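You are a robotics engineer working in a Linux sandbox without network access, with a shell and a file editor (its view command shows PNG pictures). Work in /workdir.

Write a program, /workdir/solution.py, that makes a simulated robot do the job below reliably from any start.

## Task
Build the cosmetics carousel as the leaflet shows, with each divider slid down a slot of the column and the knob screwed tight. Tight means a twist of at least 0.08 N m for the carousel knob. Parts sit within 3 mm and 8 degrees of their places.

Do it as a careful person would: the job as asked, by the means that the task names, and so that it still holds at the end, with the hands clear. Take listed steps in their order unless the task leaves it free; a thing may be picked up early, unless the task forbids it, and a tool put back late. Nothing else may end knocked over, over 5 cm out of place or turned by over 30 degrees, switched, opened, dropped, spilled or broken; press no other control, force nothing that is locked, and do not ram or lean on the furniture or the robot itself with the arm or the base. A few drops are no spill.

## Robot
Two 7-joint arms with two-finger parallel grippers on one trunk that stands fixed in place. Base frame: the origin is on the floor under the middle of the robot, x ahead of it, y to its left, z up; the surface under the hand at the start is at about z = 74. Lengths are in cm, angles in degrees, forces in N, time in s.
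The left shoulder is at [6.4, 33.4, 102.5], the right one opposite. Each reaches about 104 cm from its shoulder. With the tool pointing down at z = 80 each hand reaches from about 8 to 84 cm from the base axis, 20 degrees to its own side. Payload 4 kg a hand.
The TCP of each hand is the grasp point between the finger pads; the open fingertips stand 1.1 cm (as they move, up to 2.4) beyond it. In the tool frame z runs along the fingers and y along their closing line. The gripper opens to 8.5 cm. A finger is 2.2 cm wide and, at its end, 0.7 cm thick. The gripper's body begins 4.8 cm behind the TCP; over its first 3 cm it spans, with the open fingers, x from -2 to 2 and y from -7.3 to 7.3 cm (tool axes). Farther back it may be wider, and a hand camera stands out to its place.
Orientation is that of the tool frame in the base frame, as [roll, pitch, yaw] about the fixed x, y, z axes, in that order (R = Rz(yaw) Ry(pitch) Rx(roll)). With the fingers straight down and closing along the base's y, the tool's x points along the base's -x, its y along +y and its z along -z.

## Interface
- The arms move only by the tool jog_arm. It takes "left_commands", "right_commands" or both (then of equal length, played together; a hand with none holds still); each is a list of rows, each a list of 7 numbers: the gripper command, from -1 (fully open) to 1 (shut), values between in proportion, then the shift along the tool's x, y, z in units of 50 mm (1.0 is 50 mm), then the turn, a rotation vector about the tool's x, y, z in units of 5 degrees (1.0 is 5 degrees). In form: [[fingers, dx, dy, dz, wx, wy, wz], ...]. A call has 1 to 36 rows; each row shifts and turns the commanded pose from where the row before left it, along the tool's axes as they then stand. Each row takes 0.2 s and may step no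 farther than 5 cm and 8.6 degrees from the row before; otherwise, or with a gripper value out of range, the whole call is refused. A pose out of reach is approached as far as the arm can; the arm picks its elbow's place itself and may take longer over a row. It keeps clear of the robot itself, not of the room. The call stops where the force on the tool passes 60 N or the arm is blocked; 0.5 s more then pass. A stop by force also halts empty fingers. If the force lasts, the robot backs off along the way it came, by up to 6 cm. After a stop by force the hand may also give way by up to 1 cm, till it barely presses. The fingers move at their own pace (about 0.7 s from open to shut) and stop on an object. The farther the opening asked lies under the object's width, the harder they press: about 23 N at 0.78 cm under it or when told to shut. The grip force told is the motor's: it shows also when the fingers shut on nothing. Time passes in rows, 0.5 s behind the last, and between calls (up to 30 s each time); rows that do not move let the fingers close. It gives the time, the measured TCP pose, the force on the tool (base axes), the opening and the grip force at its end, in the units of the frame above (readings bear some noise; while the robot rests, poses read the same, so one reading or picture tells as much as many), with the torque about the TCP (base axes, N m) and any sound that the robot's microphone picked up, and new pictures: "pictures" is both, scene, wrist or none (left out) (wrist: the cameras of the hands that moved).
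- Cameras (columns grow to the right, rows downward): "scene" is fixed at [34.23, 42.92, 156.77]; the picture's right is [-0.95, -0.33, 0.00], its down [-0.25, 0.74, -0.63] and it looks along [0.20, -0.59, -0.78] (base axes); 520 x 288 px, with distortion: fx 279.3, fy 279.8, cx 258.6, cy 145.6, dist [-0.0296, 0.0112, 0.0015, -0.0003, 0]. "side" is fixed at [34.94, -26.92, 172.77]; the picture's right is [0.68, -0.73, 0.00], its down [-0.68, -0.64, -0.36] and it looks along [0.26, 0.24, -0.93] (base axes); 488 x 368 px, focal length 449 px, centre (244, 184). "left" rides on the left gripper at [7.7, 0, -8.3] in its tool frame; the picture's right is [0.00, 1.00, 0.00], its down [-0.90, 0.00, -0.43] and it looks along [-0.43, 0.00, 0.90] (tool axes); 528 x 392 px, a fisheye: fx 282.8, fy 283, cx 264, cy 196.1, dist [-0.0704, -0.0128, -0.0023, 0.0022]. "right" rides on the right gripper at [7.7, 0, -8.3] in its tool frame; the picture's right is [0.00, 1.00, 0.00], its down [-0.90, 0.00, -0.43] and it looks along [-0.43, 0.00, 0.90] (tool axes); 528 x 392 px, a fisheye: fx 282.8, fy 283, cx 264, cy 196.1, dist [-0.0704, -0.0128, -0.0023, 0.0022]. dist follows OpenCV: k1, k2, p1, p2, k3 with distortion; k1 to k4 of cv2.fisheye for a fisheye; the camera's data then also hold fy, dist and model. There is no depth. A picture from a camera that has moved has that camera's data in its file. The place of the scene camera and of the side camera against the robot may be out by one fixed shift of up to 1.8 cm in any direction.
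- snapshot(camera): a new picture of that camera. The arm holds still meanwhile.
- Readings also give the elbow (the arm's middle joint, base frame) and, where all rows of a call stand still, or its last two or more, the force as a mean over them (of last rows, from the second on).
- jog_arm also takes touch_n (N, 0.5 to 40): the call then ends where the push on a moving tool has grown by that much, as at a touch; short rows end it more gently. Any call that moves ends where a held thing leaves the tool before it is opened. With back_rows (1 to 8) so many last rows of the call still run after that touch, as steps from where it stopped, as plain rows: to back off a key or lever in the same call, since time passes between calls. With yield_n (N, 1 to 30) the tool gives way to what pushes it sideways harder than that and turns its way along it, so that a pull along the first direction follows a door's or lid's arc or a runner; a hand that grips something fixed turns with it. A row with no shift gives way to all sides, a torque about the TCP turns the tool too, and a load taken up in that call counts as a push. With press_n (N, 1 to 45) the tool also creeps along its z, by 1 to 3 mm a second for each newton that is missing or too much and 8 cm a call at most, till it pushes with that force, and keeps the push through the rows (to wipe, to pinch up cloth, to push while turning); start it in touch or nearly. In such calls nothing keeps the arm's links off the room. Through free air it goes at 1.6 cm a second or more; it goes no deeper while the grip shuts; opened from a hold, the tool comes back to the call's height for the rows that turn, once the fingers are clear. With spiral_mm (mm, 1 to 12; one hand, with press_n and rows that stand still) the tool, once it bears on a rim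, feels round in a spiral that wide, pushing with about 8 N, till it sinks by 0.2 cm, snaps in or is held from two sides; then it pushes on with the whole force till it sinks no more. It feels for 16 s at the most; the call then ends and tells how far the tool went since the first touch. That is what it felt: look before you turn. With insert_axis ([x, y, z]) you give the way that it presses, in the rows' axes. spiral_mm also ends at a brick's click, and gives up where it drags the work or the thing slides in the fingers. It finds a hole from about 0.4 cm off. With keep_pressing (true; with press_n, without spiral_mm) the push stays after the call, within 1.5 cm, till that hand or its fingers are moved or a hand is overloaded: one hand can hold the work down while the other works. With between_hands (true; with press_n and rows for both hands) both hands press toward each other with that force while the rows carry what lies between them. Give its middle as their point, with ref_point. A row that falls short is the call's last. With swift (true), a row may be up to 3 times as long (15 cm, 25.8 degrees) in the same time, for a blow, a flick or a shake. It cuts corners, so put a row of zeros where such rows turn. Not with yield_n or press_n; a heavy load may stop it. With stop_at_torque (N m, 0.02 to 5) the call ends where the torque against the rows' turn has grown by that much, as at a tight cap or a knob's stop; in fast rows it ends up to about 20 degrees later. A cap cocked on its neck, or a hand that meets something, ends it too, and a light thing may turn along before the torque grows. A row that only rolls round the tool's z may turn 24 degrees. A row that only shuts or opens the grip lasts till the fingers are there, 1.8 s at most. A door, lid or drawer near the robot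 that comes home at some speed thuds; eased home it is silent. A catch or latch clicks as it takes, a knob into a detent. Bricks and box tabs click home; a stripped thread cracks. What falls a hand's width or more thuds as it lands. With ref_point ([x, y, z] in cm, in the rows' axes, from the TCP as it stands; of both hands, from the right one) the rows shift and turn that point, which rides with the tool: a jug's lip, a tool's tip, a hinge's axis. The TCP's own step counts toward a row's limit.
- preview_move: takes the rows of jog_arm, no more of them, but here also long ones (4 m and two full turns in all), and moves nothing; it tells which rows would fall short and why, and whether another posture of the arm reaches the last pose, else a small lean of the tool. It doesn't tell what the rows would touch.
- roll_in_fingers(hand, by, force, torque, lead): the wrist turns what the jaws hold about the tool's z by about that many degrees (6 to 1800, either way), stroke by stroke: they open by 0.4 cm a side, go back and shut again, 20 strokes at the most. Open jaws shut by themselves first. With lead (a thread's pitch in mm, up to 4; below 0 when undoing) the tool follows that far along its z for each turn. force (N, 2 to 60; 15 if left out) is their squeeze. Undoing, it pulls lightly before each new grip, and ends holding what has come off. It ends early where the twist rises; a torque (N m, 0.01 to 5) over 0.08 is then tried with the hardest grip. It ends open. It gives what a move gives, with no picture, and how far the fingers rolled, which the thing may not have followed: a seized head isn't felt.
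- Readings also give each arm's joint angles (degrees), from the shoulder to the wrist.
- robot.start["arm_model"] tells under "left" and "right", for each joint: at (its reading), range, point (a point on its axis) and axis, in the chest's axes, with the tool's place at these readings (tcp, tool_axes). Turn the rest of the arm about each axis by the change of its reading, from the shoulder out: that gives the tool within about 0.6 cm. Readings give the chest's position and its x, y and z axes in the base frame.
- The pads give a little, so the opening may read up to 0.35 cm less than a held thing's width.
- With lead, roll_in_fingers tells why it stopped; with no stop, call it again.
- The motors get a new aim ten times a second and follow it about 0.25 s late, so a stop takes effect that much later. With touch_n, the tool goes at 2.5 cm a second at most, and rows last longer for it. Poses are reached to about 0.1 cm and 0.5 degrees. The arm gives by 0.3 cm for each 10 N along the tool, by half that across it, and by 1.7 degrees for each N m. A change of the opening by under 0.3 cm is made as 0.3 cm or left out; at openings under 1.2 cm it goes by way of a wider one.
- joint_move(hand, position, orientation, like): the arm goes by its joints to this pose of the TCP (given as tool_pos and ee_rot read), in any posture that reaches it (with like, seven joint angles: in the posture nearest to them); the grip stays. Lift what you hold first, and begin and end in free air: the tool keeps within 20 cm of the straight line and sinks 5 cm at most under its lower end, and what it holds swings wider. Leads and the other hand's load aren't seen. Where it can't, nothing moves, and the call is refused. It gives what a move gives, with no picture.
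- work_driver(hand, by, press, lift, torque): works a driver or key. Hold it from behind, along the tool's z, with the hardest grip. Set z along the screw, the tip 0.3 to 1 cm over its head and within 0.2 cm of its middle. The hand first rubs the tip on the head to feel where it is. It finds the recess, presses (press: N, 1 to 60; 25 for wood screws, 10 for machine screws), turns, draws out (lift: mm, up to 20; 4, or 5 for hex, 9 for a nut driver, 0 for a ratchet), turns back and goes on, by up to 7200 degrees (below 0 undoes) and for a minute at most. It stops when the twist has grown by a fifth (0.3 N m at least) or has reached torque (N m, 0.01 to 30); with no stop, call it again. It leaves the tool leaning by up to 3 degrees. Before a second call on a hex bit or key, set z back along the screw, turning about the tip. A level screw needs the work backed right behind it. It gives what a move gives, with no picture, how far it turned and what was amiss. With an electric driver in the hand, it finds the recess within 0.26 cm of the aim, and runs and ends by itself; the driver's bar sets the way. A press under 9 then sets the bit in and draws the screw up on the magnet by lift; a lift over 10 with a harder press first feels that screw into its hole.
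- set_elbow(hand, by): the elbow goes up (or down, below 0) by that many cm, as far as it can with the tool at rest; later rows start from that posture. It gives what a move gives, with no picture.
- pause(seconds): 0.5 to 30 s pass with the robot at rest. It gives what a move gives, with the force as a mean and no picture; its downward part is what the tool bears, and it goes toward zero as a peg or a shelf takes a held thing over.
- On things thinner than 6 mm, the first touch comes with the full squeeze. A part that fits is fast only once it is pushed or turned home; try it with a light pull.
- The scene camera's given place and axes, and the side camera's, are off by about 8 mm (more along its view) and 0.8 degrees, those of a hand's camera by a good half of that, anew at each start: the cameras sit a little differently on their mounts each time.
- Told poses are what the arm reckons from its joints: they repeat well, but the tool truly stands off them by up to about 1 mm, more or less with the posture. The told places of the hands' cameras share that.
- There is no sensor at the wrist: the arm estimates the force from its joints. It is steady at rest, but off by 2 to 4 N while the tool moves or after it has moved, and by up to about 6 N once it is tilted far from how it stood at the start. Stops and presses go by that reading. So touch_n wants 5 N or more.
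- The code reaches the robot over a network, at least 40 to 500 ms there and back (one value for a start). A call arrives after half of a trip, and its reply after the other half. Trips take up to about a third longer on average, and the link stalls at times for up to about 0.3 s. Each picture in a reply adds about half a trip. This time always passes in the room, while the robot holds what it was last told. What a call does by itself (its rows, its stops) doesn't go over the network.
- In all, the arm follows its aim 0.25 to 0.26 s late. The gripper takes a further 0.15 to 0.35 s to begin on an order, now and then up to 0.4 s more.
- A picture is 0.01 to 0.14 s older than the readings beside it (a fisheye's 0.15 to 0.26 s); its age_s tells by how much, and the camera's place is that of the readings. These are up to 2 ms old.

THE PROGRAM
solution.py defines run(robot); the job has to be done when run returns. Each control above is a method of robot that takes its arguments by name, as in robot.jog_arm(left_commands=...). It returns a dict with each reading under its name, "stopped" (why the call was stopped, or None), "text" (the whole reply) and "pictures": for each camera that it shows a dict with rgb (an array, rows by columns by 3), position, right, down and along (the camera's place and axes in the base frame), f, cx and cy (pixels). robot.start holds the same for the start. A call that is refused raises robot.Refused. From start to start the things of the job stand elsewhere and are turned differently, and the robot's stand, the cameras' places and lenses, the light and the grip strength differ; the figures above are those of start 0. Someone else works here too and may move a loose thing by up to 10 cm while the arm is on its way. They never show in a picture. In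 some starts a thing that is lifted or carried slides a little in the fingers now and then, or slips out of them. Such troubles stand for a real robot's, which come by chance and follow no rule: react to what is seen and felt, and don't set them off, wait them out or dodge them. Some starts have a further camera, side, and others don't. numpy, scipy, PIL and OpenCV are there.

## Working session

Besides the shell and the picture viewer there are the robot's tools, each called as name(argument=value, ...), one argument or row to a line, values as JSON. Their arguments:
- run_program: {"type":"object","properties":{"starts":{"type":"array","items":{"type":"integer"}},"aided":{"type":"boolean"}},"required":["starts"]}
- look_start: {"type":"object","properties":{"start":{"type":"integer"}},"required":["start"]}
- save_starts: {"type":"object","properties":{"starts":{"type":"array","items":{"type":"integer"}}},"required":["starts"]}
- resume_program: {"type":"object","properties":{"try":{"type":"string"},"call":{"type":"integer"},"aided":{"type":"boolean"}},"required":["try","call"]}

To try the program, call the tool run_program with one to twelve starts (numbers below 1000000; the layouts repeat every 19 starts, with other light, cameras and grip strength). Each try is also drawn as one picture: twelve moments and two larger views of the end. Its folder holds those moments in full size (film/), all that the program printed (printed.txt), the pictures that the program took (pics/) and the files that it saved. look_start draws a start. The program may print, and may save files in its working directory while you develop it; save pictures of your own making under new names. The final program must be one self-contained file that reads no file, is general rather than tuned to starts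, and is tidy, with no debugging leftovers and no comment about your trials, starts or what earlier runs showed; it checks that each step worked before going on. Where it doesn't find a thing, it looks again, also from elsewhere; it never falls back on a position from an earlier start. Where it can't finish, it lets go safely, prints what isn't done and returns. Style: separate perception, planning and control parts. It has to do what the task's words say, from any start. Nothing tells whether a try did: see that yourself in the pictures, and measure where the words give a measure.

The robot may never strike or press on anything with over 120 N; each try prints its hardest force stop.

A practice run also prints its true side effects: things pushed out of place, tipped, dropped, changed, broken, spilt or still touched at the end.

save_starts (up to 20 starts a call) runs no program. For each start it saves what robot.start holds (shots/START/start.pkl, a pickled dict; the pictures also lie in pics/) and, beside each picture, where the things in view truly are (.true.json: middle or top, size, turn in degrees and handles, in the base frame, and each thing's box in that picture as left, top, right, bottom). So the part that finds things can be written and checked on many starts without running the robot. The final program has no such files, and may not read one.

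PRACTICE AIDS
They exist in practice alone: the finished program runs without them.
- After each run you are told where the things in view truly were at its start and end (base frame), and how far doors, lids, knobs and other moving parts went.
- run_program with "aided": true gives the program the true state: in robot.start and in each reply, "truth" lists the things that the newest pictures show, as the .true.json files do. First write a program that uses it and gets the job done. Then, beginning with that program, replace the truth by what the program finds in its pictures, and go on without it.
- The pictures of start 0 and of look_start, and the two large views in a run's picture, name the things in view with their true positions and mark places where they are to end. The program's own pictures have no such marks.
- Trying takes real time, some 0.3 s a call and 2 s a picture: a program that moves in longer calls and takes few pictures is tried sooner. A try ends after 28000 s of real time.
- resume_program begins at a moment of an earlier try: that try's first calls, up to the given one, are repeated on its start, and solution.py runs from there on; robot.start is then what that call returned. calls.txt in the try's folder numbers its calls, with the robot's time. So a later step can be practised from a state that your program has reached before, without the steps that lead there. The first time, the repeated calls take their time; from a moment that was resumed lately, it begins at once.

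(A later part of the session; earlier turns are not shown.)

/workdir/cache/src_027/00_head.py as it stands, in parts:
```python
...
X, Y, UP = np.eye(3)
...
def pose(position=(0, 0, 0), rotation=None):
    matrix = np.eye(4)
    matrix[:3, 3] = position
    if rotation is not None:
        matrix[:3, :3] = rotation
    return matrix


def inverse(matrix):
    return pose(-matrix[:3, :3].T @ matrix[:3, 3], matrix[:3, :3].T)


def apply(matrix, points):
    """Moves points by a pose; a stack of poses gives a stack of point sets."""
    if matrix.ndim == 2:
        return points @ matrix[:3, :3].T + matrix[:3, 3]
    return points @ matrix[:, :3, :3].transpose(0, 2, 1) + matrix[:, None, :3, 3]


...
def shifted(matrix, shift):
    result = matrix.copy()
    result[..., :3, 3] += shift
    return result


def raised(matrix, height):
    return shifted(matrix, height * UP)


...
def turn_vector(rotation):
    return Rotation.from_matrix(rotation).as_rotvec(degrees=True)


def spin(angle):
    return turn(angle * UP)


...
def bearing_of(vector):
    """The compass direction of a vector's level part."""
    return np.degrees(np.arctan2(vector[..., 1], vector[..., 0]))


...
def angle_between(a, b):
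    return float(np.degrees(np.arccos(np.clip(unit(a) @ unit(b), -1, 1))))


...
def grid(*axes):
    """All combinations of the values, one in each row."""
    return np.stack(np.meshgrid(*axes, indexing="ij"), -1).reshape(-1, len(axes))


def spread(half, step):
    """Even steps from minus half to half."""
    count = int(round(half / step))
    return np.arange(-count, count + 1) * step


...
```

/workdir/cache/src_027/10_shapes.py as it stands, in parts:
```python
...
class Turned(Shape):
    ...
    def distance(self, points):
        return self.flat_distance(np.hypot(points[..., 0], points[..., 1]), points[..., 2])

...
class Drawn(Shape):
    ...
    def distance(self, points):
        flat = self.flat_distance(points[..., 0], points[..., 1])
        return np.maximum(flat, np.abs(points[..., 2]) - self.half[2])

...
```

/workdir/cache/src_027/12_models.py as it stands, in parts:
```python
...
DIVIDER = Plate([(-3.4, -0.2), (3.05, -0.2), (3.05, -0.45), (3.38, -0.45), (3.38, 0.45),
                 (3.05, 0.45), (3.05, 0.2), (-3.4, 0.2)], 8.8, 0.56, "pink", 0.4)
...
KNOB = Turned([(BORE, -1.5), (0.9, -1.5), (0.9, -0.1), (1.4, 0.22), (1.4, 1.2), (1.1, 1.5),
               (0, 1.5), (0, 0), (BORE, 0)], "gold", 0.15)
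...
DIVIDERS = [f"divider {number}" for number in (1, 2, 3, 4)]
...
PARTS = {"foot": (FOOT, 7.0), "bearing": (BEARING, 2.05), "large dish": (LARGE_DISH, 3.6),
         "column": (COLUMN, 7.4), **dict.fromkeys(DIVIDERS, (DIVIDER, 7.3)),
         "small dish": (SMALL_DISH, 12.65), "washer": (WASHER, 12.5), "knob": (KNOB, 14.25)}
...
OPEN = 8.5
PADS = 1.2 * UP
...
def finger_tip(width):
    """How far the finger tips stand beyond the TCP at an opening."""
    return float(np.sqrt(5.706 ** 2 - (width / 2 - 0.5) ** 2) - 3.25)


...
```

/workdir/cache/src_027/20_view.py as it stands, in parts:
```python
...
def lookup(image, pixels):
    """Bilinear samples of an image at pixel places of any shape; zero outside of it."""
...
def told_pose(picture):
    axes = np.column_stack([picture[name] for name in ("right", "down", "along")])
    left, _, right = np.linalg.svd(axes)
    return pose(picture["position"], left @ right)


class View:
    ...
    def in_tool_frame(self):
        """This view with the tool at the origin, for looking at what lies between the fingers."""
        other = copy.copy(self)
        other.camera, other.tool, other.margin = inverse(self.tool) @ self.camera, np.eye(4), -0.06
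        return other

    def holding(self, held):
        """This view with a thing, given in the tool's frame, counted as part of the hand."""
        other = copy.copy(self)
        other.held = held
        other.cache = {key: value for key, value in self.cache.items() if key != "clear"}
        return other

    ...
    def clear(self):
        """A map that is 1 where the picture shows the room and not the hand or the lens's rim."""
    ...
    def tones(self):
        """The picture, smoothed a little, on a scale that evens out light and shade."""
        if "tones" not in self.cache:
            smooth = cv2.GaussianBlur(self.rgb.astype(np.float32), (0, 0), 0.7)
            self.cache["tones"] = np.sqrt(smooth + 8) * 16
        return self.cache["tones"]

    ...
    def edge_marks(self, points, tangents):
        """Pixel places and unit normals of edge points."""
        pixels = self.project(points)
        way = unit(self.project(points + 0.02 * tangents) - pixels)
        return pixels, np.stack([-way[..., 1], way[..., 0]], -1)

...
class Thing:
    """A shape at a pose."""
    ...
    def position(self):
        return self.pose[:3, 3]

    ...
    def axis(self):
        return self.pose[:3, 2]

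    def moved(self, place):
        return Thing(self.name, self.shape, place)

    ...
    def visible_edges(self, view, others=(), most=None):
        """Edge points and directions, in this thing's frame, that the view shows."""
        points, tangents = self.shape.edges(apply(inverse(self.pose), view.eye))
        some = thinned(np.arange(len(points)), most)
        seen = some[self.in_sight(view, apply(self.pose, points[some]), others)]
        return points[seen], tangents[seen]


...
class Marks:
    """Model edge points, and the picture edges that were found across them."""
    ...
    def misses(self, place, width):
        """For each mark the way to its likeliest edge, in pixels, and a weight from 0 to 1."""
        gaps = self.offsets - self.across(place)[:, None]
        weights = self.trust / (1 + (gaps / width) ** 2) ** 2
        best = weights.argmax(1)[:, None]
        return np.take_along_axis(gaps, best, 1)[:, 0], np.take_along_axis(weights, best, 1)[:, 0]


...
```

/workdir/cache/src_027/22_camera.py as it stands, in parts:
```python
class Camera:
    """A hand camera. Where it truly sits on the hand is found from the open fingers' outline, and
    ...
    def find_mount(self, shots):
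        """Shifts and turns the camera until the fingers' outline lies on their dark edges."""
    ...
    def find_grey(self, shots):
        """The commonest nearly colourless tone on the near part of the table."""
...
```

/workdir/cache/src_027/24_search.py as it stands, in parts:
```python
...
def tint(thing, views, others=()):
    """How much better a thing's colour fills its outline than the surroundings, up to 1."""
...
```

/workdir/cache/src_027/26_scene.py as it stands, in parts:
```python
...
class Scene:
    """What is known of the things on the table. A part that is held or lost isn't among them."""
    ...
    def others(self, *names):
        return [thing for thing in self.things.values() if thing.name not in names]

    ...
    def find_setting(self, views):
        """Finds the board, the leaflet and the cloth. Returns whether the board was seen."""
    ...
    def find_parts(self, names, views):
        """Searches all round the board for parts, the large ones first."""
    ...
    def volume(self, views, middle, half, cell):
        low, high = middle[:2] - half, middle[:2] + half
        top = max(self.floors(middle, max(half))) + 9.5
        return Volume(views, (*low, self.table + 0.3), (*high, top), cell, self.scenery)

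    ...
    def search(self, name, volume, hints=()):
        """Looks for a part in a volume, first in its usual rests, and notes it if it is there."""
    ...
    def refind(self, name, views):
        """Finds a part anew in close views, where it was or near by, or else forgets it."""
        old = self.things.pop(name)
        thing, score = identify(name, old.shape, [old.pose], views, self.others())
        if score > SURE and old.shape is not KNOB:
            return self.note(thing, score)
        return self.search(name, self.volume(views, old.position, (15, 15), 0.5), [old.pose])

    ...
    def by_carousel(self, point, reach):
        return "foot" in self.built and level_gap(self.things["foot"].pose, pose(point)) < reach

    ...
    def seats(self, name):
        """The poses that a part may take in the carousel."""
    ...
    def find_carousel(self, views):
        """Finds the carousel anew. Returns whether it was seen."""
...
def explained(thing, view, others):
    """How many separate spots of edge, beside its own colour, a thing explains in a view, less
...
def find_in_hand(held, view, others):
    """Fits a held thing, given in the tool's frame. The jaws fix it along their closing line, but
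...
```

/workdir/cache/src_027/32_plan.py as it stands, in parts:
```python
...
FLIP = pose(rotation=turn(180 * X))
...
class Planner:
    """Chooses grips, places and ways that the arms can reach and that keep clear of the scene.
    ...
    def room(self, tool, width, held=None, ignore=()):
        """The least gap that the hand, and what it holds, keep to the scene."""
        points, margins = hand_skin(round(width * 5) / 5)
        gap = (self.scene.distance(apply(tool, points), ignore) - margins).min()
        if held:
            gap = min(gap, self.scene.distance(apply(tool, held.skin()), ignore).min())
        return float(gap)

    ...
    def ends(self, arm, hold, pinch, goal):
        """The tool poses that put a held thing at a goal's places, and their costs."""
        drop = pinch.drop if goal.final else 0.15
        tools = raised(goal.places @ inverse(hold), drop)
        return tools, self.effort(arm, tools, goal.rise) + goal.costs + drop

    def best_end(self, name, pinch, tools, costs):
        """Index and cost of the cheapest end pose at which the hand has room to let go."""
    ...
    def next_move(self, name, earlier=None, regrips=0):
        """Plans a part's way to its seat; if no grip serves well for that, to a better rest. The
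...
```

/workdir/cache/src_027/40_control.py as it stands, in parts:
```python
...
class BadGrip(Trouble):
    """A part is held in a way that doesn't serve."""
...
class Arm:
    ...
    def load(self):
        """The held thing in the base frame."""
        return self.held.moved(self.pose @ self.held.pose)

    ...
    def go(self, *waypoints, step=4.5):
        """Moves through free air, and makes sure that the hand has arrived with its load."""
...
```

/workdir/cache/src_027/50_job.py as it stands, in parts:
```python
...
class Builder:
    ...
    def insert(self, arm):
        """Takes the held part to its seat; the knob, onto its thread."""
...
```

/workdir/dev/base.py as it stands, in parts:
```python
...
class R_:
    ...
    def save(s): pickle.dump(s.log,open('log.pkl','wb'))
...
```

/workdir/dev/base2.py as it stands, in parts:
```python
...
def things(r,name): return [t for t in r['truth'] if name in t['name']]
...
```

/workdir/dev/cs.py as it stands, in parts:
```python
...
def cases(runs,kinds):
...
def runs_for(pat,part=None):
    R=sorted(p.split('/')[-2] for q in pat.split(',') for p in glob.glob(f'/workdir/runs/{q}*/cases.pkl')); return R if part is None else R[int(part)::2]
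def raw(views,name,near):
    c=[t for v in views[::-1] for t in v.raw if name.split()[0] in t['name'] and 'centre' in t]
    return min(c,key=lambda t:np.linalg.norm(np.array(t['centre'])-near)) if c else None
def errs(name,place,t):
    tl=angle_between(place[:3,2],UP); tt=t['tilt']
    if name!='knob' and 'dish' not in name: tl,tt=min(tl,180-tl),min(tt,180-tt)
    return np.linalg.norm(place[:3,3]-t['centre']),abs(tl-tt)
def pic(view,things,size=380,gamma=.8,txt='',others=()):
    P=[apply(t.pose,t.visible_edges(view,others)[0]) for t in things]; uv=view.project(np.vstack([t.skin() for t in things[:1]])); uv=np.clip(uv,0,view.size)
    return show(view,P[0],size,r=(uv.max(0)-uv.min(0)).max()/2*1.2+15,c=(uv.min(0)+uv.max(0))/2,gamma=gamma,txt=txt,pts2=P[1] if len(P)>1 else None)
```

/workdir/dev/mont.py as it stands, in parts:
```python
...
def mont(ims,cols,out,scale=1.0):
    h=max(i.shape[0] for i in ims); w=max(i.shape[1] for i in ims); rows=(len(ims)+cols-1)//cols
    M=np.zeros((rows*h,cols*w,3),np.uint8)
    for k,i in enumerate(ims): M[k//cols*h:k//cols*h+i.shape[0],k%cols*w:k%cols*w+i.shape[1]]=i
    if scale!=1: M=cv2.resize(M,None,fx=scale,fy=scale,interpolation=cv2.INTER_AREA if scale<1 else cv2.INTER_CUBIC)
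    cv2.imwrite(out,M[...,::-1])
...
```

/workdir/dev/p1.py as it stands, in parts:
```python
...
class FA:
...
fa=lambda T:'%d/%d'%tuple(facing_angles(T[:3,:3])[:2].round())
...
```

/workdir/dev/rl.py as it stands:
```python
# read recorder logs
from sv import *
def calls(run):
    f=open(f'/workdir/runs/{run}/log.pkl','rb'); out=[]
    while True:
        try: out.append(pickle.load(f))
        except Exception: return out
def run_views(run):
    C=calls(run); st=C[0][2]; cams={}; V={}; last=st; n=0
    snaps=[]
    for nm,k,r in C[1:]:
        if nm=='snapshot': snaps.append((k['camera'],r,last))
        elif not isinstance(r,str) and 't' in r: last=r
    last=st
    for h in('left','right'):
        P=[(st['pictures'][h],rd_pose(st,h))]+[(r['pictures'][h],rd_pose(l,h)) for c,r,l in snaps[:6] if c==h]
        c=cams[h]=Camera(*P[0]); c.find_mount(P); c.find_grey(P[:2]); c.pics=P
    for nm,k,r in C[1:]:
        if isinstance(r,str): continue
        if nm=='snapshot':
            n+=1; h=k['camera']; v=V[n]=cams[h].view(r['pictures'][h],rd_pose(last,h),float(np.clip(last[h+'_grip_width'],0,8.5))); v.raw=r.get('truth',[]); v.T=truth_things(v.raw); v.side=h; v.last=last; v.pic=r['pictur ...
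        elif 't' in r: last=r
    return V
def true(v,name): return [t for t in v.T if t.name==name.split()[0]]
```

View /workdir/v/a1.png

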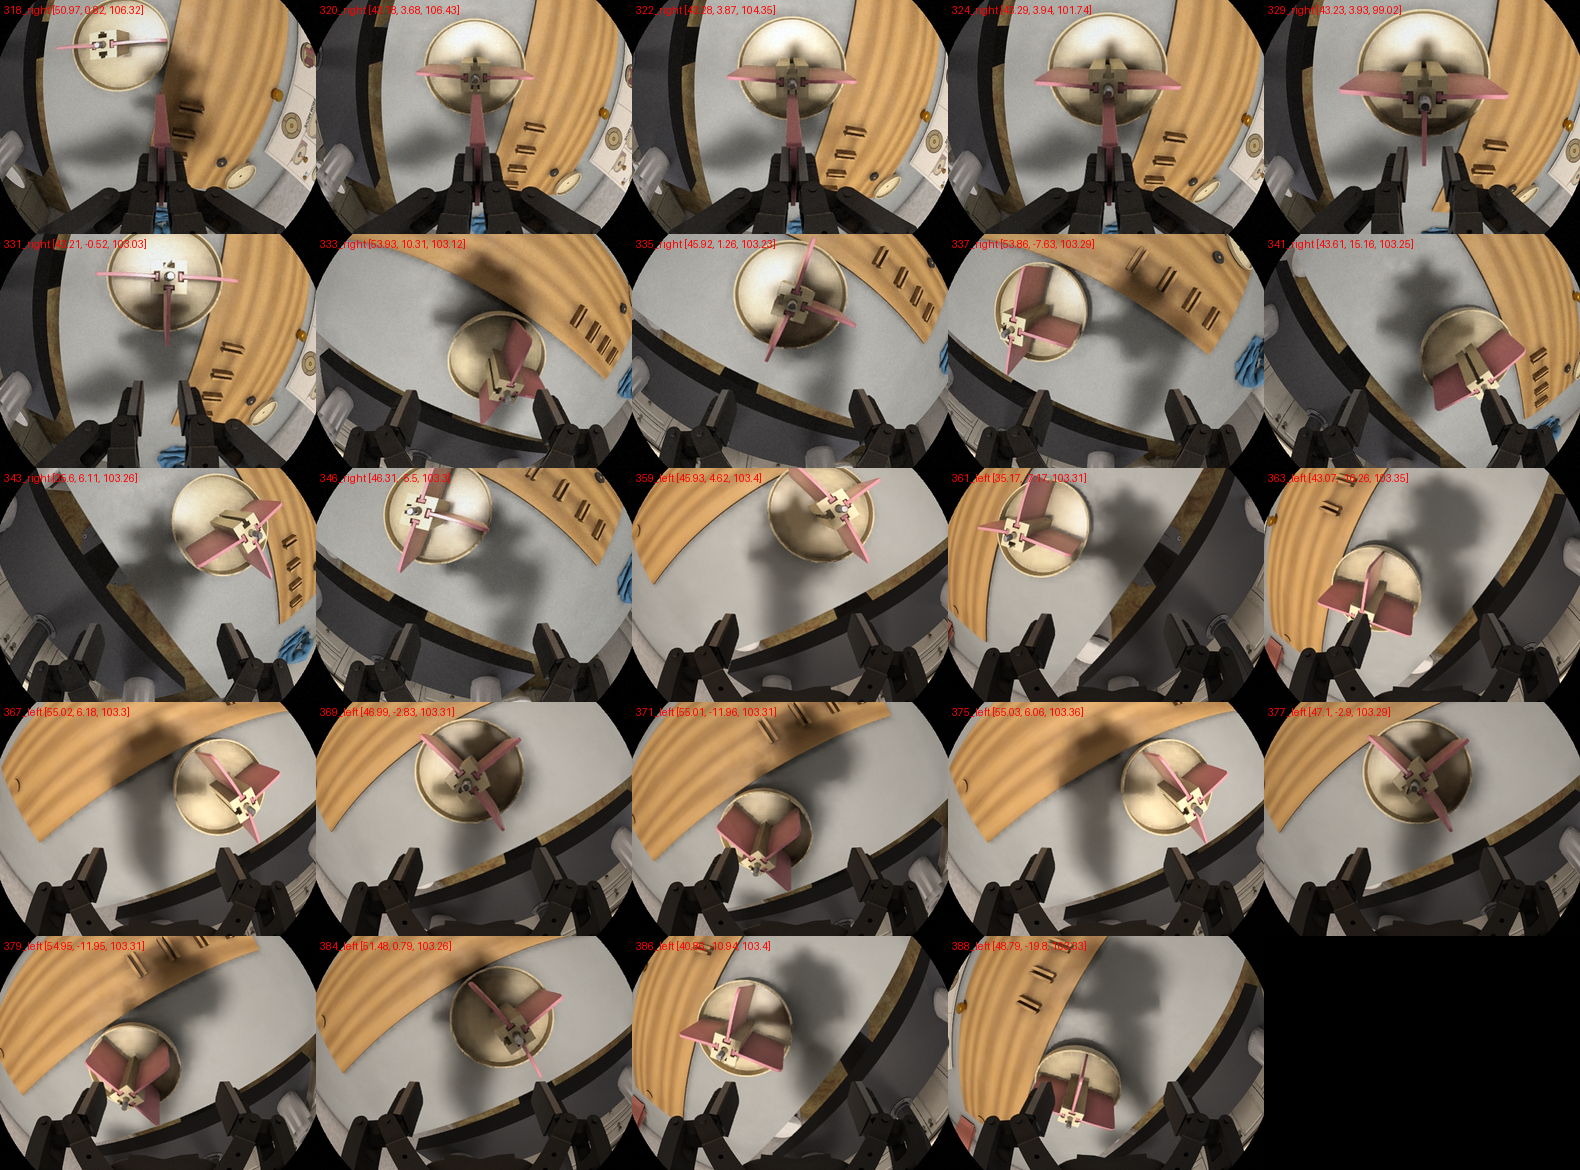

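View /workdir/v/a2.png

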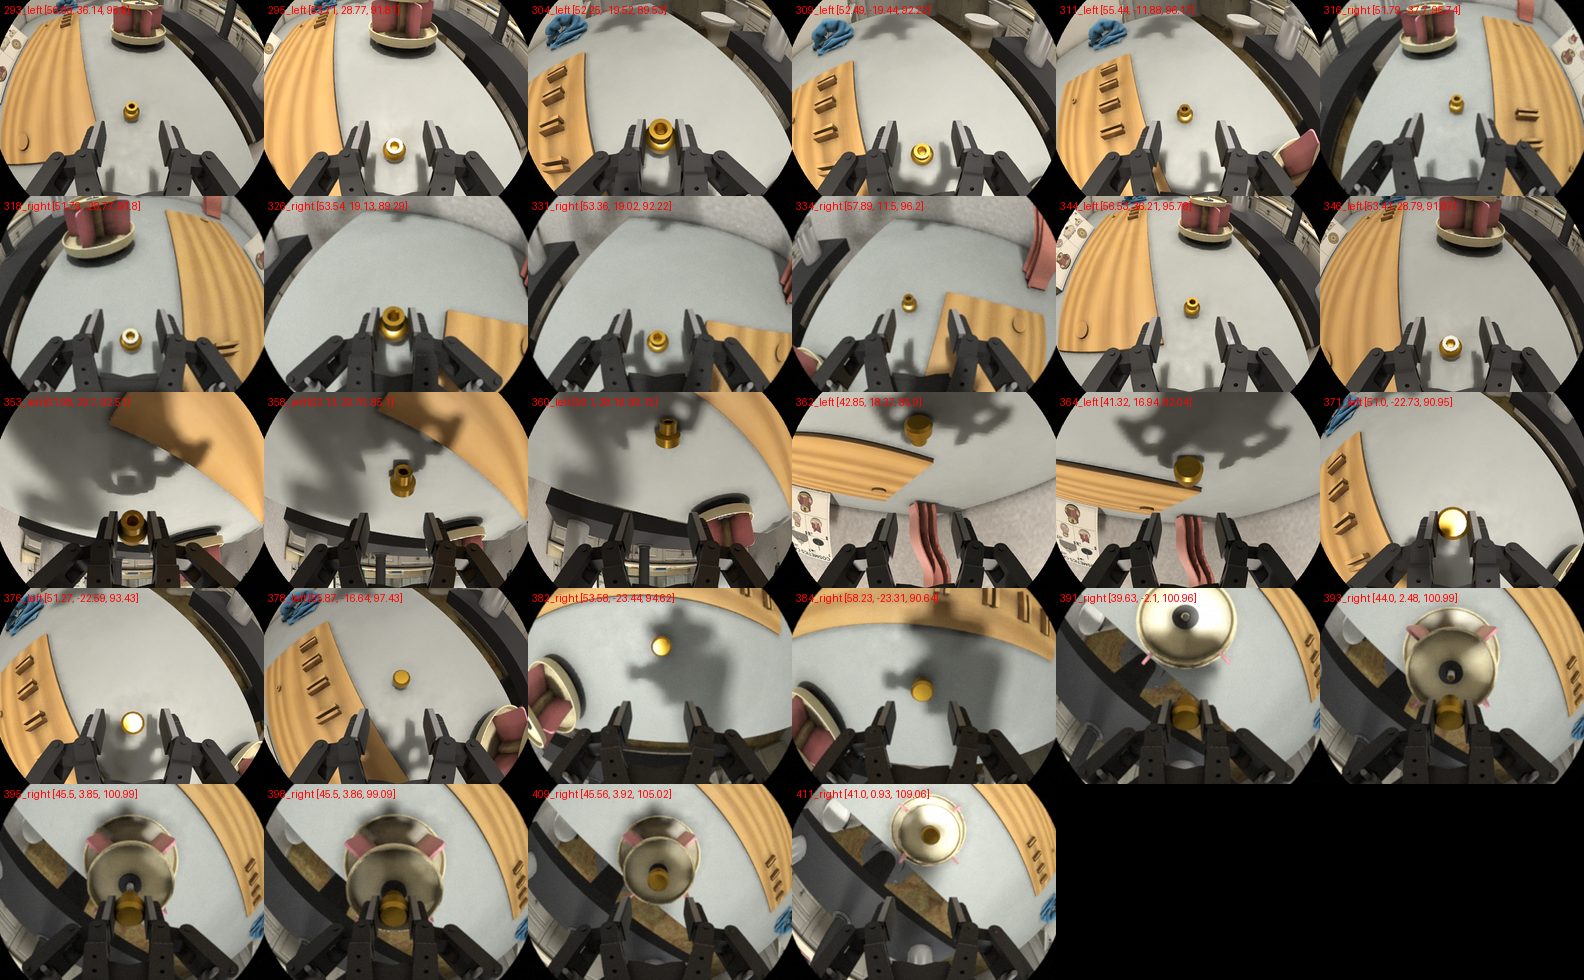

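```bash
cd /workdir; cat > dev/up2.py <<'EOF'
# rebuild views of an unaided run from its pictures
from cs import *
from p1 import FA,fa
from PIL import Image
import os
def picture(run,n):
    p=glob.glob(f'/workdir/runs/{run}/pics/{n:03d}_[lr]*.png') if isinstance(n,int) else [f'/workdir/runs/{run}/pics/{n}.png']
    j=json.load(open(p[0][:-3]+'json')); j['rgb']=np.array(Image.open(p[0]).convert('RGB')); return j,p[0].split('_')[-1][:-4]
ST=calls('026_start1084')[0][2]
def told(side):
    r=Rotation.from_euler('xyz',ST[side+'_ee_rot'],degrees=True).as_matrix(); return inverse(pose(ST[side+'_tool_pos'],r))@told_pose(ST['pictures'][side])
def shot(run,n):
    j,side=picture(run,n); return (j,told_pose(j)@inverse(told(side))),side
def setup(run):
    ns=sorted(int(os.path.basename(p)[:3]) for p in glob.glob(f'/workdir/runs/{run}/pics/*.png'))
    ns=[n for n in ns if n>0][:6]; shots={h:[shot(run,'000_'+h)[0]] for h in('left','right')}
    for n in ns: s,h=shot(run,n); shots[h].append(s)
    cams={}; V=[]
    for h in shots:
        c=cams[h]=Camera(*shots[h][0]); c.find_mount(shots[h]); c.find_grey(shots[h][:2]); V+=[c.view(*s) for s in shots[h]]
    S=Scene(); S.find_setting(V); S.find_parts(PARTS,V)
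    view=lambda n,w=OPEN:(lambda s,h:cams[h].view(*s,w))(*shot(run,n))
    return S,[FA(h,ST,cams[h]) for h in('left','right')],view
def build(S,xy,upto,yaw=0):
    for nm in PARTS:
        if nm==upto: break
        S.things[nm].pose=pose([*xy,81]) if nm=='foot' else S.seats(nm)[0]
        if nm=='column': S.things[nm].pose=S.things[nm].pose@pose(rotation=spin(yaw))
        S.built.append(nm)
EOF
cat > dev/w7.py <<'EOF'
from up2 import *
run='027_start125'; S,arms,view=setup(run)
print({k:v.position.round(1).tolist() for k,v in S.things.items() if 'div' in k and 'hold' not in k})
build(S,(44,0.1),'divider 2'); PL=Planner(S,arms)
name='divider 2'; S.things[name].pose=pose([59.6,-16,79.3],S.things[name].pose[:3,:3])
for k,y in (('divider 3',-22),('divider 4',-28)): S.things[k].pose=pose([59.6,y,79.3],S.things[k].pose[:3,:3])
S.refind(name,[view(153,2.6),view(156,2.6)]); p=PL.next_move(name); print(p.arm.side,fa(p.tool),p.tool[:3,3],p.pinch)
held=S.things.pop(name).moved(p.hold); ims=[]
def cover(h,w=0.4):
    pad=grid(spread(1.0,.2),[0],finger_tip(w)-np.arange(.1,2.2,.2)); return (h.distance(pad)<0.02).mean()
print('cover',cover(held))
for n in (162,165,167,172,176,178,180):
    v=view(n,0.3); held=find_in_hand(held,v,S.others()); d=held.pose@inverse(p.hold)
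    print(n,'pads in part',apply(inverse(held.pose),PADS).round(2),'rot',turn_vector(d[:3,:3]).round(1),'cover %.2f'%cover(held),'expl %.1f'%explained(held,v.in_tool_frame(),[]))
    ims.append(pic(v,[held.moved(v.tool@held.pose)],txt=str(n)))
V=[view(n) for n in (191,193,195)]; print(S.find_carousel(V),S.things['foot'].position,bearing_of(S.things['column'].pose[:3,0]))
th=S.search(name,S.volume(V,np.array([44,-4,82.]),(24,24),.6),S.seats(name)[:4]); ims.append(pic(V[1],[th],txt='193')); print(th.pose.round(2))
for a,b in ((200,202),(211,213),(224,226)):
    V=[view(a,2.6),view(b,2.6)]; th=S.refind(name,V); p=PL.next_move(name); print(th.position.round(2),th.pose[:3,0].round(2),th.axis.round(2),p.arm.side,fa(p.tool),p.tool[:3,3].round(2),p.pinch,p.goal.final,'| was',fa(V[1].tool),V[1].tool[:3,3].round(2),'cover %.2f'%cover(th.moved(p.hold)))
    ims.append(pic(V[0],[th],txt=str(a)))
ims.append(pic(V[1],[th],txt=str(b)))
mont(ims,4,'/workdir/v/a.png') if 0 else Image.fromarray(np.vstack([np.hstack(ims[i:i+4]) for i in (0,4,8)])).save('/workdir/v/a.png')
EOF
cat > dev/w8.py <<'EOF'
from up2 import *
run='027_start123'; S,arms,view=setup(run)
build(S,(40.1,-1.5),'knob'); PL=Planner(S,arms); name='knob'
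for a,b,xy in ((293,295,(52,20)),(316,318,(51,-23)),(344,346,(52,20))):
    S.things[name]=Thing(name,KNOB,pose([*xy,75.5])@FLIP)
    th=S.refind(name,[view(a,5),view(b,5)]); p=PL.next_move(name,None,2); print(th.position.round(2),th.axis.round(2),p.arm.side,fa(p.tool),p.tool[:3,3].round(2))
    S.things.pop(name)
    for dz in (-.2,-.1,0,.1,.2):
        hold=shifted(p.hold,apply(inverse(raised(p.tool,dz)),p.tool[:3,3])*[1,0,1]); T,C=PL.ends(p.arm,hold,p.pinch,p.goal); o=np.argsort(C)[:12]
        print(dz,PL.best_end(name,p.pinch,T,C),fa(T[o[0]]),np.round([min(PL.room(T[i],w,ignore=[name]) for w in (2.8,5)) for i in o],2))
EOF
(python3 dev/w7.py > /tmp/a1 2>&1 & python3 dev/w8.py > /tmp/a2 2>&1; wait); cat /tmp/a1 /tmp/a2
```

```text
{'divider 1': [59.7, -15.9, 80.1], 'divider 2': [59.7, -9.9, 79.5], 'divider 3': [59.7, -21.9, 80.3], 'divider 4': [60.0, -28.6, 78.9]}
right 0/0 [ 60.444 -15.896  84.499] Pinch(anchor=(0.5, 0, 3.15), axis=array([-0., -1., -0.]), width=0.4, floor=-inf, drop=0.1)
cover 1.0
162 pads in part [ 0.29 -0.01  4.59] rot [-0.4 -9.3  0.5] cover 0.50 expl 15.6
165 pads in part [ 0.28 -0.04  4.67] rot [-0.9 -9.4  0.7] cover 0.45 expl 11.9
167 pads in part [ 0.28 -0.02  4.59] rot [ -1.2 -11.2   0.5] cover 0.49 expl 10.4
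172 pads in part [ 0.28 -0.02  4.73] rot [ -0.6 -11.2   0.8] cover 0.42 expl 7.5
176 pads in part [ 0.3  -0.01  4.89] rot [ -0.5 -11.1   0.8] cover 0.35 expl 12.1
178 pads in part [ 0.31 -0.02  4.86] rot [ -0.5 -10.5   0.8] cover 0.36 expl 10.5
180 pads in part [ 0.34 -0.02  5.  ] rot [ -0.5 -10.2   0.8] cover 0.30 expl 10.9
True [44.339  0.334 81.   ] 10.0
[[ 1.    0.03  0.   49.33]
 [-0.03  1.    0.   -2.52]
 [-0.   -0.    1.   80.01]
 [ 0.    0.    0.    1.  ]]
[47.25 -2.47 80.34] [-0.01  0.    1.  ] [-1.    0.   -0.01] right 0/-25 [50.96 -2.48 82.1 ] Pinch(anchor=(0.5, 0, 3.15), axis=array([0., 1., 0.]), width=0.4, floor=-inf, drop=0.1) False | was -3/-25 [50.92 -2.59 87.11] cover 0.99
[47.24 -2.58 80.36] [-0.01  0.    1.  ] [-1.   -0.01 -0.01] right 1/-25 [50.95 -2.53 82.11] Pinch(anchor=(0.5, 0, 3.15), axis=array([0., 1., 0.]), width=0.4, floor=-inf, drop=0.1) False | was -1/-25 [50.89 -2.5  87.11] cover 0.99
[47.87 -2.54 80.89] [-0.01 -0.    1.  ] [-1.   -0.01 -0.01] right 1/-25 [51.59 -2.49 82.63] Pinch(anchor=(0.5, 0, 3.15), axis=array([0., 1., 0.]), width=0.4, floor=-inf, drop=0.1) False | was 1/-25 [51.56 -2.5  87.54] cover 0.99
[51.69 24.04 75.6 ] [-0.02 -0.05 -1.  ] right -85/-45 [51.82 23.12 76.59]
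-0.2 (np.int64(91), np.float64(2.6182319390048705)) 105/42 [-0.08 -0.08 -0.08 -0.08 -0.08 -0.08 -0.08 -0.08 -0.08 -0.08 -0.08 -0.08]
-0.1 (np.int64(91), np.float64(2.6200689283257135)) 105/42 [-0.08 -0.08 -0.08 -0.08 -0.08 -0.08 -0.08 -0.08 -0.08 -0.08 -0.08 -0.08]
0 (np.int64(91), np.float64(2.621905554558976)) 105/42 [-0.07 -0.07 -0.07 -0.07 -0.07 -0.07 -0.07 -0.07 -0.07 -0.07 -0.07 -0.07]
0.1 (np.int64(91), np.float64(2.623741784049779)) 105/42 [-0.07 -0.07 -0.07 -0.07 -0.07 -0.07 -0.07 -0.07 -0.07 -0.07 -0.07 -0.07]
0.2 (np.int64(91), np.float64(2.6255775832323285)) 105/42 [-0.06 -0.06 -0.06 -0.06 -0.06 -0.06 -0.06 -0.06 -0.06 -0.06 -0.06 -0.06]
[ 50.92 -24.18  76.02] [-0.01  0.06 -1.  ] left -104/55 [ 51.24 -23.15  76.4 ]
-0.2 (np.int64(16), np.float64(2.9218747822394864)) 60/-32 [-0.06 -0.06 -0.06 -0.06 -0.06 -0.06 -0.06 -0.06 -0.06 -0.06 -0.06 -0.06]
-0.1 (np.int64(16), np.float64(2.9209879097020917)) 60/-32 [-0.06 -0.06 -0.06 -0.06 -0.06 -0.06 -0.06 -0.06 -0.06 -0.06 -0.06 -0.06]
0 (np.int64(16), np.float64(2.920165527334745)) 60/-32 [-0.05 -0.05 -0.05 -0.05 -0.05 -0.05 -0.05 -0.05 -0.05 -0.05 -0.05 -0.05]
0.1 (np.int64(16), np.float64(2.9193979893428437)) 60/-32 [-0.05 -0.05 -0.05 -0.05 -0.05 -0.05 -0.05 -0.05 -0.05 -0.05 -0.05 -0.05]
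0.2 (np.int64(16), np.float64(2.9186414426196845)) 60/-32 [-0.04 -0.04 -0.04 -0.04 -0.04 -0.04 -0.04 -0.04 -0.04 -0.04 -0.04 -0.04]
[51.97 23.92 75.62] [-0.01 -0.05 -1.  ] right -93/-45 [51.95 22.98 76.55]
-0.2 (np.int64(91), np.float64(2.6021310105747397)) 105/42 [-0.08 -0.08 -0.08 -0.08 -0.08 -0.08 -0.08 -0.08 -0.08 -0.08 -0.08 -0.08]
-0.1 (np.int64(91), np.float64(2.603950846746665)) 105/42 [-0.08 -0.08 -0.08 -0.08 -0.08 -0.08 -0.08 -0.08 -0.08 -0.08 -0.08 -0.08]
0 (np.int64(91), np.float64(2.605770405613069)) 105/42 [-0.07 -0.07 -0.07 -0.07 -0.07 -0.07 -0.07 -0.07 -0.07 -0.07 -0.07 -0.07]
0.1 (np.int64(91), np.float64(2.6075896537216368)) 105/42 [-0.07 -0.07 -0.07 -0.07 -0.07 -0.07 -0.07 -0.07 -0.07 -0.07 -0.07 -0.07]
0.2 (np.int64(91), np.float64(2.6094085577043593)) 105/42 [-0.06 -0.06 -0.06 -0.06 -0.06 -0.06 -0.06 -0.06 -0.06 -0.06 -0.06 -0.06]
```

View /workdir/v/a.png

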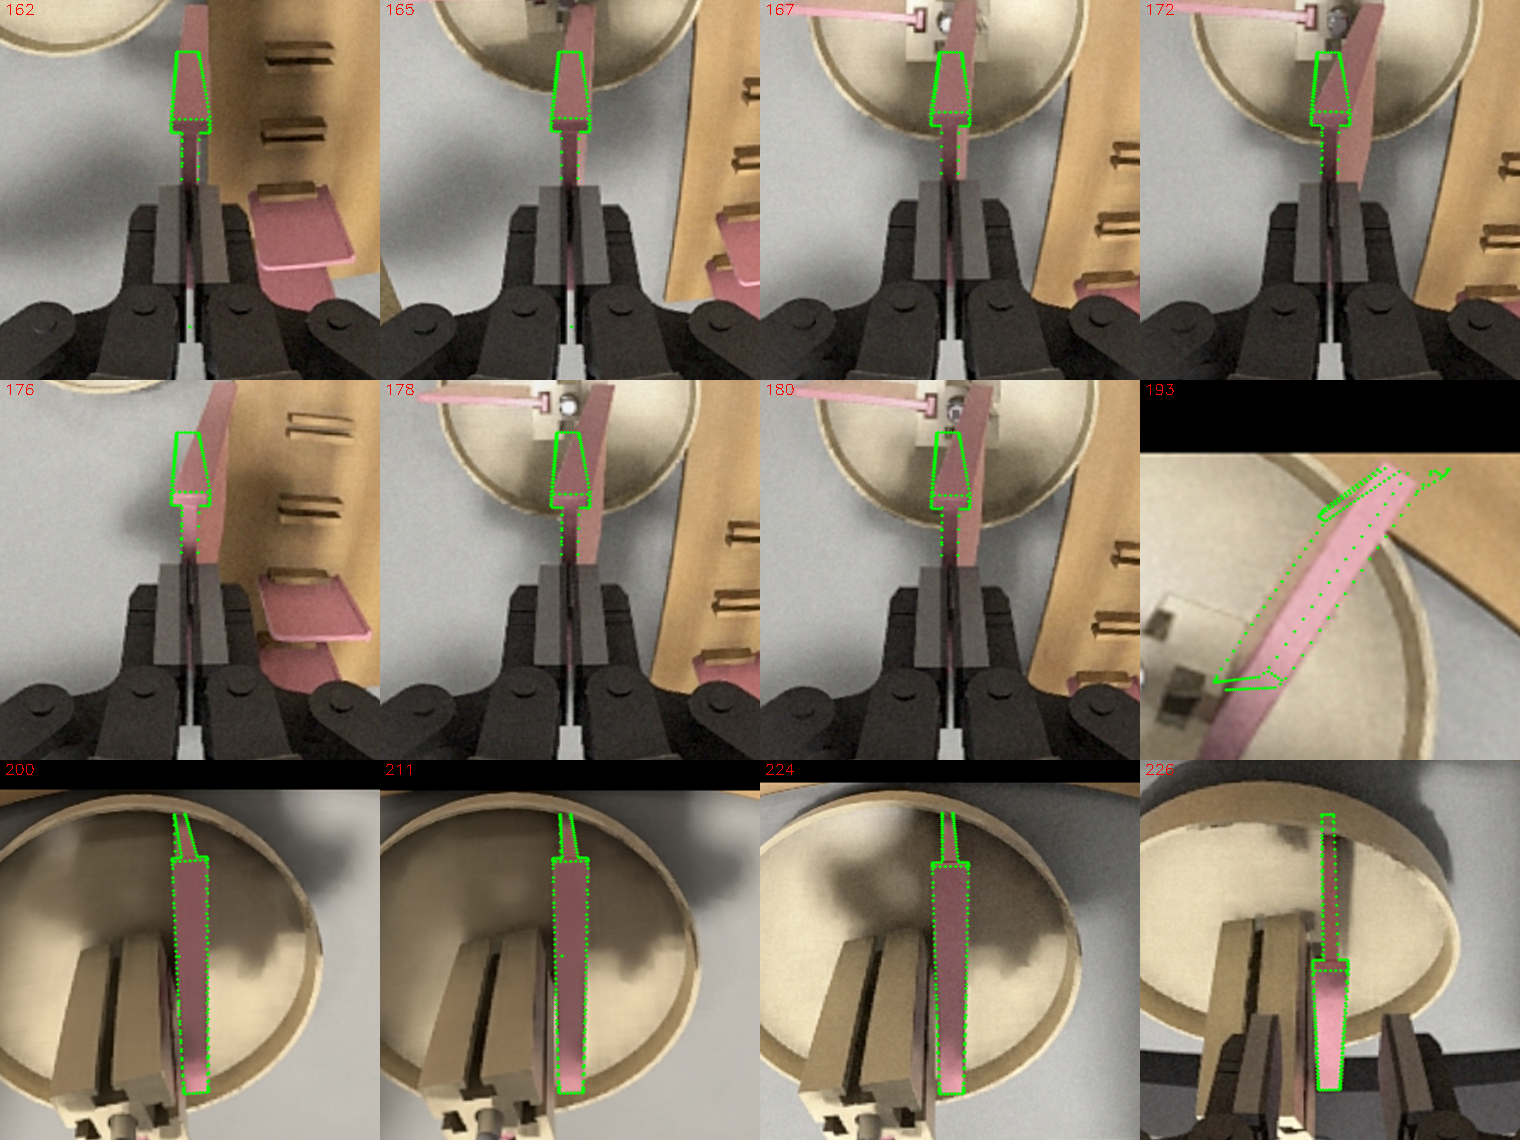

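```bash
cd /workdir; grep -n "_case\|kind" dev/rec.py | head; cat > dev/w9.py <<'EOF'
from cs import *
def cover(h,w=0.4):
    pad=grid(spread(1.0,.2),[0],finger_tip(w)-np.arange(.1,2.2,.2)); return (h.distance(pad)<0.02).mean()
for c in cases(runs_for('011,012,013,014,015,025,026',sys.argv[1]),['carousel']):
    V=c['views']; v=V[-1]; h=v.held
    if h is None or h.shape is not DIVIDER or abs(h.pose[1,1])<.9: continue
    t=raw([v],'divider',apply(v.tool,h.position)); e=errs('divider',v.tool@h.pose,t) if t else (9,9)
    vt=v.holding(None).in_tool_frame(); P,T=h.visible_edges(vt,[]); s=Marks(vt,h.pose,P,T,2.5).misses(h.pose,1.5)[1].mean() if len(P)>7 else -1
    print(c['id'],'cover %.2f'%cover(h),'pads',apply(inverse(h.pose),PADS).round(1)[[0,2]],'tilt %.0f'%angle_between(h.axis*np.sign(-h.axis[2]),-UP),'expl %.1f'%explained(h,vt,[]),'sup %.2f'%s,'tint %.2f'%tint(h,[vt]),'err %.2f %.0f'%e,flush=True)
EOF
(python3 dev/w9.py 0 > /tmp/a1 2>&1 & python3 dev/w9.py 1 > /tmp/a2 2>&1; wait); cat /tmp/a1 /tmp/a2 | wc -l;  cat /tmp/a1 /tmp/a2 | sort -k3,3n | awk '$3<0.93 || NR%8==0'
```

```text
66:def _case(kind,views,**k): _pk.dump(dict(kind=kind,call=_S['n'],views=[(getattr(v,'n',None),_th(v.held)) for v in views],**k),_C); _C.flush()
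76:_rec(None,'find_in_hand',lambda h,v,o=(),*x:_case('hand',[v],held=_th(h),others=[_th(t) for t in o]))
77:_rec(Scene,'shows',lambda s,n,p,h,v:_case('shows',v,name=n,place=p.copy(),height=h,**_state(s)))
78:_rec(Scene,'refind',lambda s,n,v:_case('refind',v,name=n,**_state(s)))
79:_rec(Scene,'find_carousel',lambda s,v:_case('carousel',v,**_state(s)))
80:_rec(Scene,'search',lambda s,n,vol,*h:_case('search',vol.views,name=n,low=vol.low,high=vol.points[-1,-1,-1],cell=vol.cell,**_state(s)))
78
                    ~^^^^
11_29/349 cover 0.24 pads [0.6 5.2] tilt 11 expl 24.7 sup 0.52 tint 0.48 err 0.18 0
11_43/155 cover 0.61 pads [0.5 4.3] tilt 27 expl 5.9 sup 0.56 tint 0.34 err 1.27 15
11_43/190 cover 0.61 pads [0.8 4.3] tilt 13 expl 38.0 sup 0.71 tint 0.67 err 0.38 1
26_1000/194 cover 0.69 pads [0.6 4.2] tilt 13 expl 43.3 sup 0.74 tint 0.57 err 0.10 0
11_29/173 cover 0.73 pads [0.6 4. ] tilt 1 expl 24.5 sup 0.51 tint 0.59 err 0.19 0
13_47/220 cover 0.76 pads [0.6 4. ] tilt 11 expl 31.4 sup 0.68 tint 0.63 err 0.32 1
13_47/208 cover 0.78 pads [0.6 4. ] tilt 11 expl 30.3 sup 0.65 tint 0.68 err 0.26 1
11_21/130 cover 0.79 pads [0.6 4. ] tilt 2 expl 40.7 sup 0.67 tint 0.51 err 0.07 0
11_29/182 cover 0.81 pads [0.6 3.9] tilt 1 expl 33.0 sup 0.55 tint 0.59 err 0.10 1
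11_43/111 cover 0.82 pads [0.6 3.9] tilt 1 expl 25.9 sup 0.53 tint 0.65 err 0.04 0
13_29/153 cover 0.82 pads [0.5 3.9] tilt 1 expl 33.3 sup 0.59 tint 0.56 err 0.09 0
11_29/340 cover 0.83 pads [0.7 3.9] tilt 13 expl 19.0 sup 0.56 tint 0.49 err 0.68 0
13_29/175 cover 0.83 pads [0.5 3.9] tilt 12 expl 32.8 sup 0.65 tint 0.55 err 0.15 0
13_47/196 cover 0.86 pads [0.5 3.8] tilt 8 expl 29.6 sup 0.66 tint 0.57 err 0.36 4
25_101/157 cover 0.87 pads [0.6 3.8] tilt 28 expl 19.5 sup 0.67 tint 0.34 err 0.57 4
25_101/200 cover 0.90 pads [0.6 3.7] tilt 13 expl 46.3 sup 0.73 tint 0.63 err 0.12 0
11_47/155 cover 0.91 pads [0.8 3.7] tilt 0 expl 26.1 sup 0.56 tint 0.64 err 0.22 0
13_43/162 cover 0.91 pads [0.5 3.7] tilt 12 expl 21.0 sup 0.43 tint 0.39 err 0.10 0
13_47/152 cover 0.91 pads [0.7 3.7] tilt 1 expl 26.7 sup 0.54 tint 0.65 err 0.14 1
25_101/110 cover 0.91 pads [0.5 3.6] tilt 0 expl 39.8 sup 0.62 tint 0.51 err 0.24 1
26_111/142 cover 0.91 pads [0.5 3.7] tilt 1 expl 30.2 sup 0.61 tint 0.41 err 0.09 0
13_29/223 cover 0.92 pads [0.4 3.6] tilt 4 expl 21.5 sup 0.51 tint 0.35 err 1.63 85
11_21/151 cover 1.00 pads [0.6 3.3] tilt 12 expl 47.4 sup 0.82 tint 0.51 err 0.04 0
11_47/133 cover 1.00 pads [0.2 2.6] tilt 1 expl 27.5 sup 0.55 tint 0.74 err 0.85 1
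13_43/186 cover 1.00 pads [0.6 3.3] tilt 12 expl 36.0 sup 0.62 tint 0.62 err 0.08 1
25_101/133 cover 1.00 pads [0.5 3.3] tilt 0 expl 35.7 sup 0.60 tint 0.56 err 0.09 0
26_1000/171 cover 1.00 pads [0.7 3.3] tilt 12 expl 47.6 sup 0.78 tint 0.55 err 0.12 0
26_101/196 cover 1.00 pads [0.5 2.9] tilt 13 expl 34.3 sup 0.67 tint 0.43 err 0.72 1
```

```bash
cd /workdir; grep -n "PADS" src/*.py | head -3; cat > /tmp/e.py <<'EOF'
import sys; sys.path.insert(0,'dev'); from ed import ed
ed('22',
'''        shifts = apply(self.told_mount, grid(spread(1.8, 0.15), spread(1.8, 0.15), spread(3, 0.3)))
        pixels, normals = views[0].edge_marks(points[48:144] + shifts[:, None], tangents[48:144])
        contrasts = [lookup(view.tones(), pixels + 3 * normals)
                     - lookup(view.tones(), pixels - 3 * normals) for view in views]
        scores = sum(np.tanh(contrast.mean(2) / 30) for contrast in contrasts).mean(1)
        place = pose(shifts[scores.argmax()])
''','''        shifts = apply(self.told_mount, grid(spread(1.8, 0.15), spread(1.8, 0.15), spread(3, 0.3)))
        scores = [rising_contrast(views, points[48:144] + some[:, None], tangents[48:144])
                  for some in np.array_split(shifts, 25)]
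        place = pose(shifts[np.concatenate(scores).argmax()])
''',
'''class Camera:
''','''def rising_contrast(views, points, tangents):
    """For each set of edge points: how well views from one place go from dark to bright there."""
    pixels, normals = views[0].edge_marks(points, tangents)
    steps = [lookup(view.tones(), pixels + 3 * normals) - lookup(view.tones(), pixels - 3 * normals)
             for view in views]
    return sum(np.tanh(step.mean(2) / 30) for step in steps).mean(1)


class Camera:
''')
ed('32',
'''    def best_end(self, name, pinch, tools, costs):
        """Index and cost of the cheapest end pose at which the hand has room to let go."""
''','''    def best_end(self, name, pinch, tools, costs, leeway=0.1):
        """Index and cost of the cheapest end pose at which the hand has room to let go."""
''',
'''all(gap > -0.1 for gap in gaps):
                return index''','''all(gap > -leeway for gap in gaps):
                return index''')
ed('40',
'''        """Whether the jaws are as far apart as the planned pinch has it."""
        width = self.plan.pinch.width
        return max(width - 0.45, 0.1) < self.width < width + 0.45
''','''        """Whether the jaws are about as far apart as the planned pinch has it."""
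        width = self.plan.pinch.width
        return max(width - 0.6, 0.1) < self.width < width + 0.6
''')
ed('50',
'''        index, _ = self.planner.best_end(arm.held.name, arm.plan.pinch, tools, costs)
        if index is None:
            raise BadGrip(f"the {arm.held.name} can't be put in place as it is held")
        return index, tools[index]
''','''        for leeway in (0.1, 0.3):
            index, _ = self.planner.best_end(arm.held.name, arm.plan.pinch, tools, costs, leeway)
            if index is not None:
                return index, tools[index]
        raise BadGrip(f"the {arm.held.name} can't be put in place as it is held")
''',
'''        if not scene.find_carousel(views):
            sights = [shifted''','''        if name in DIVIDERS and arm.width < 1 and arm.held.distance(PADS) > 0:
            raise BadGrip(f"the {name} has slid to the very tips of the fingers")
        if not scene.find_carousel(views):
            sights = [shifted''',
'''        """The next part in the leaflet's order; among the dividers, one that isn't stuck."""
        missing = self.missing()
        peers = [name for name in missing if PARTS[name] == PARTS[missing[0]]]
        return min(peers, key=lambda name: self.records[name].stuck)
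''','''        """The next part in the leaflet's order. A divider that is stuck waits for the others,
        unless it lies in their way at the carousel."""
        def waits(name):
            record, thing = self.records[name], self.scene.things.get(name)
            place = thing.position if thing else record.last_seen
            return 0 if place is not None and self.scene.by_carousel(place, 11) else record.stuck

        missing = self.missing()
        return min((name for name in missing if PARTS[name] == PARTS[missing[0]]), key=waits)
''',
'''        self.scene.find_parts(PARTS, views)

''','''        self.scene.find_parts(PARTS, views)
        for view in views:
            view.cache.clear()

''')
EOF
python3 /tmp/e.py; python3 dev/mem.py 026_start1084 150
```

```text
src/12_models.py:53:PADS = 1.2 * UP
src/26_scene.py:296:    across, pivot, view = np.cross(Y, down), apply(inverse(held.pose), PADS), view.in_tool_frame()
src/26_scene.py:299:        slide = places[..., :3, :3] @ pivot + places[..., :3, 3] - PADS
import 93
1 set_elbow peak 94 now 94 cpu 1
6 jog_arm peak 212 now 207 cpu 3
{'board': [66.55, 4.99, 74.45], 'leaflet': [92.07, 4.18, 87.25], 'foot': [64.06, 5.07, 81.82], 'large dish': [65.58, 25.56, 75.91], 'divider 1': [59.62, -15.98, 79.33], 'holder of divider 1': [59.62, -15.98, 75.83], 'divider 2': [59.67, -9.94, 79.37], 'holder of divider 2': [59.67, -9.94, 75.87], 'divider 3': [59.68, -22.03, 79.31], 'holder of divider 3': [59.68, -22.03, 75.81], 'divider 4': [59.6, -28.01, 79.27], 'holder of divider 4': [59.6, -28.01, 75.77], 'small dish': [72.5, -12.46, 75.6], 'bearing': [69.59, 39.66, 75.77], 'knob': [48.11, -36.94, 75.51], 'washer': [71.5, -22.49, 75.79], 'column': [62.55, 37.08, 79.25]}
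12 jog_arm peak 346 now 346 cpu 17
20 jog_arm peak 346 now 346 cpu 17
40 snapshot peak 346 now 346 cpu 20
60 jog_arm peak 346 now 346 cpu 24
80 jog_arm peak 346 now 346 cpu 28
100 snapshot peak 346 now 346 cpu 34
120 snapshot peak 346 now 346 cpu 38
140 snapshot peak 346 now 346 cpu 41
```

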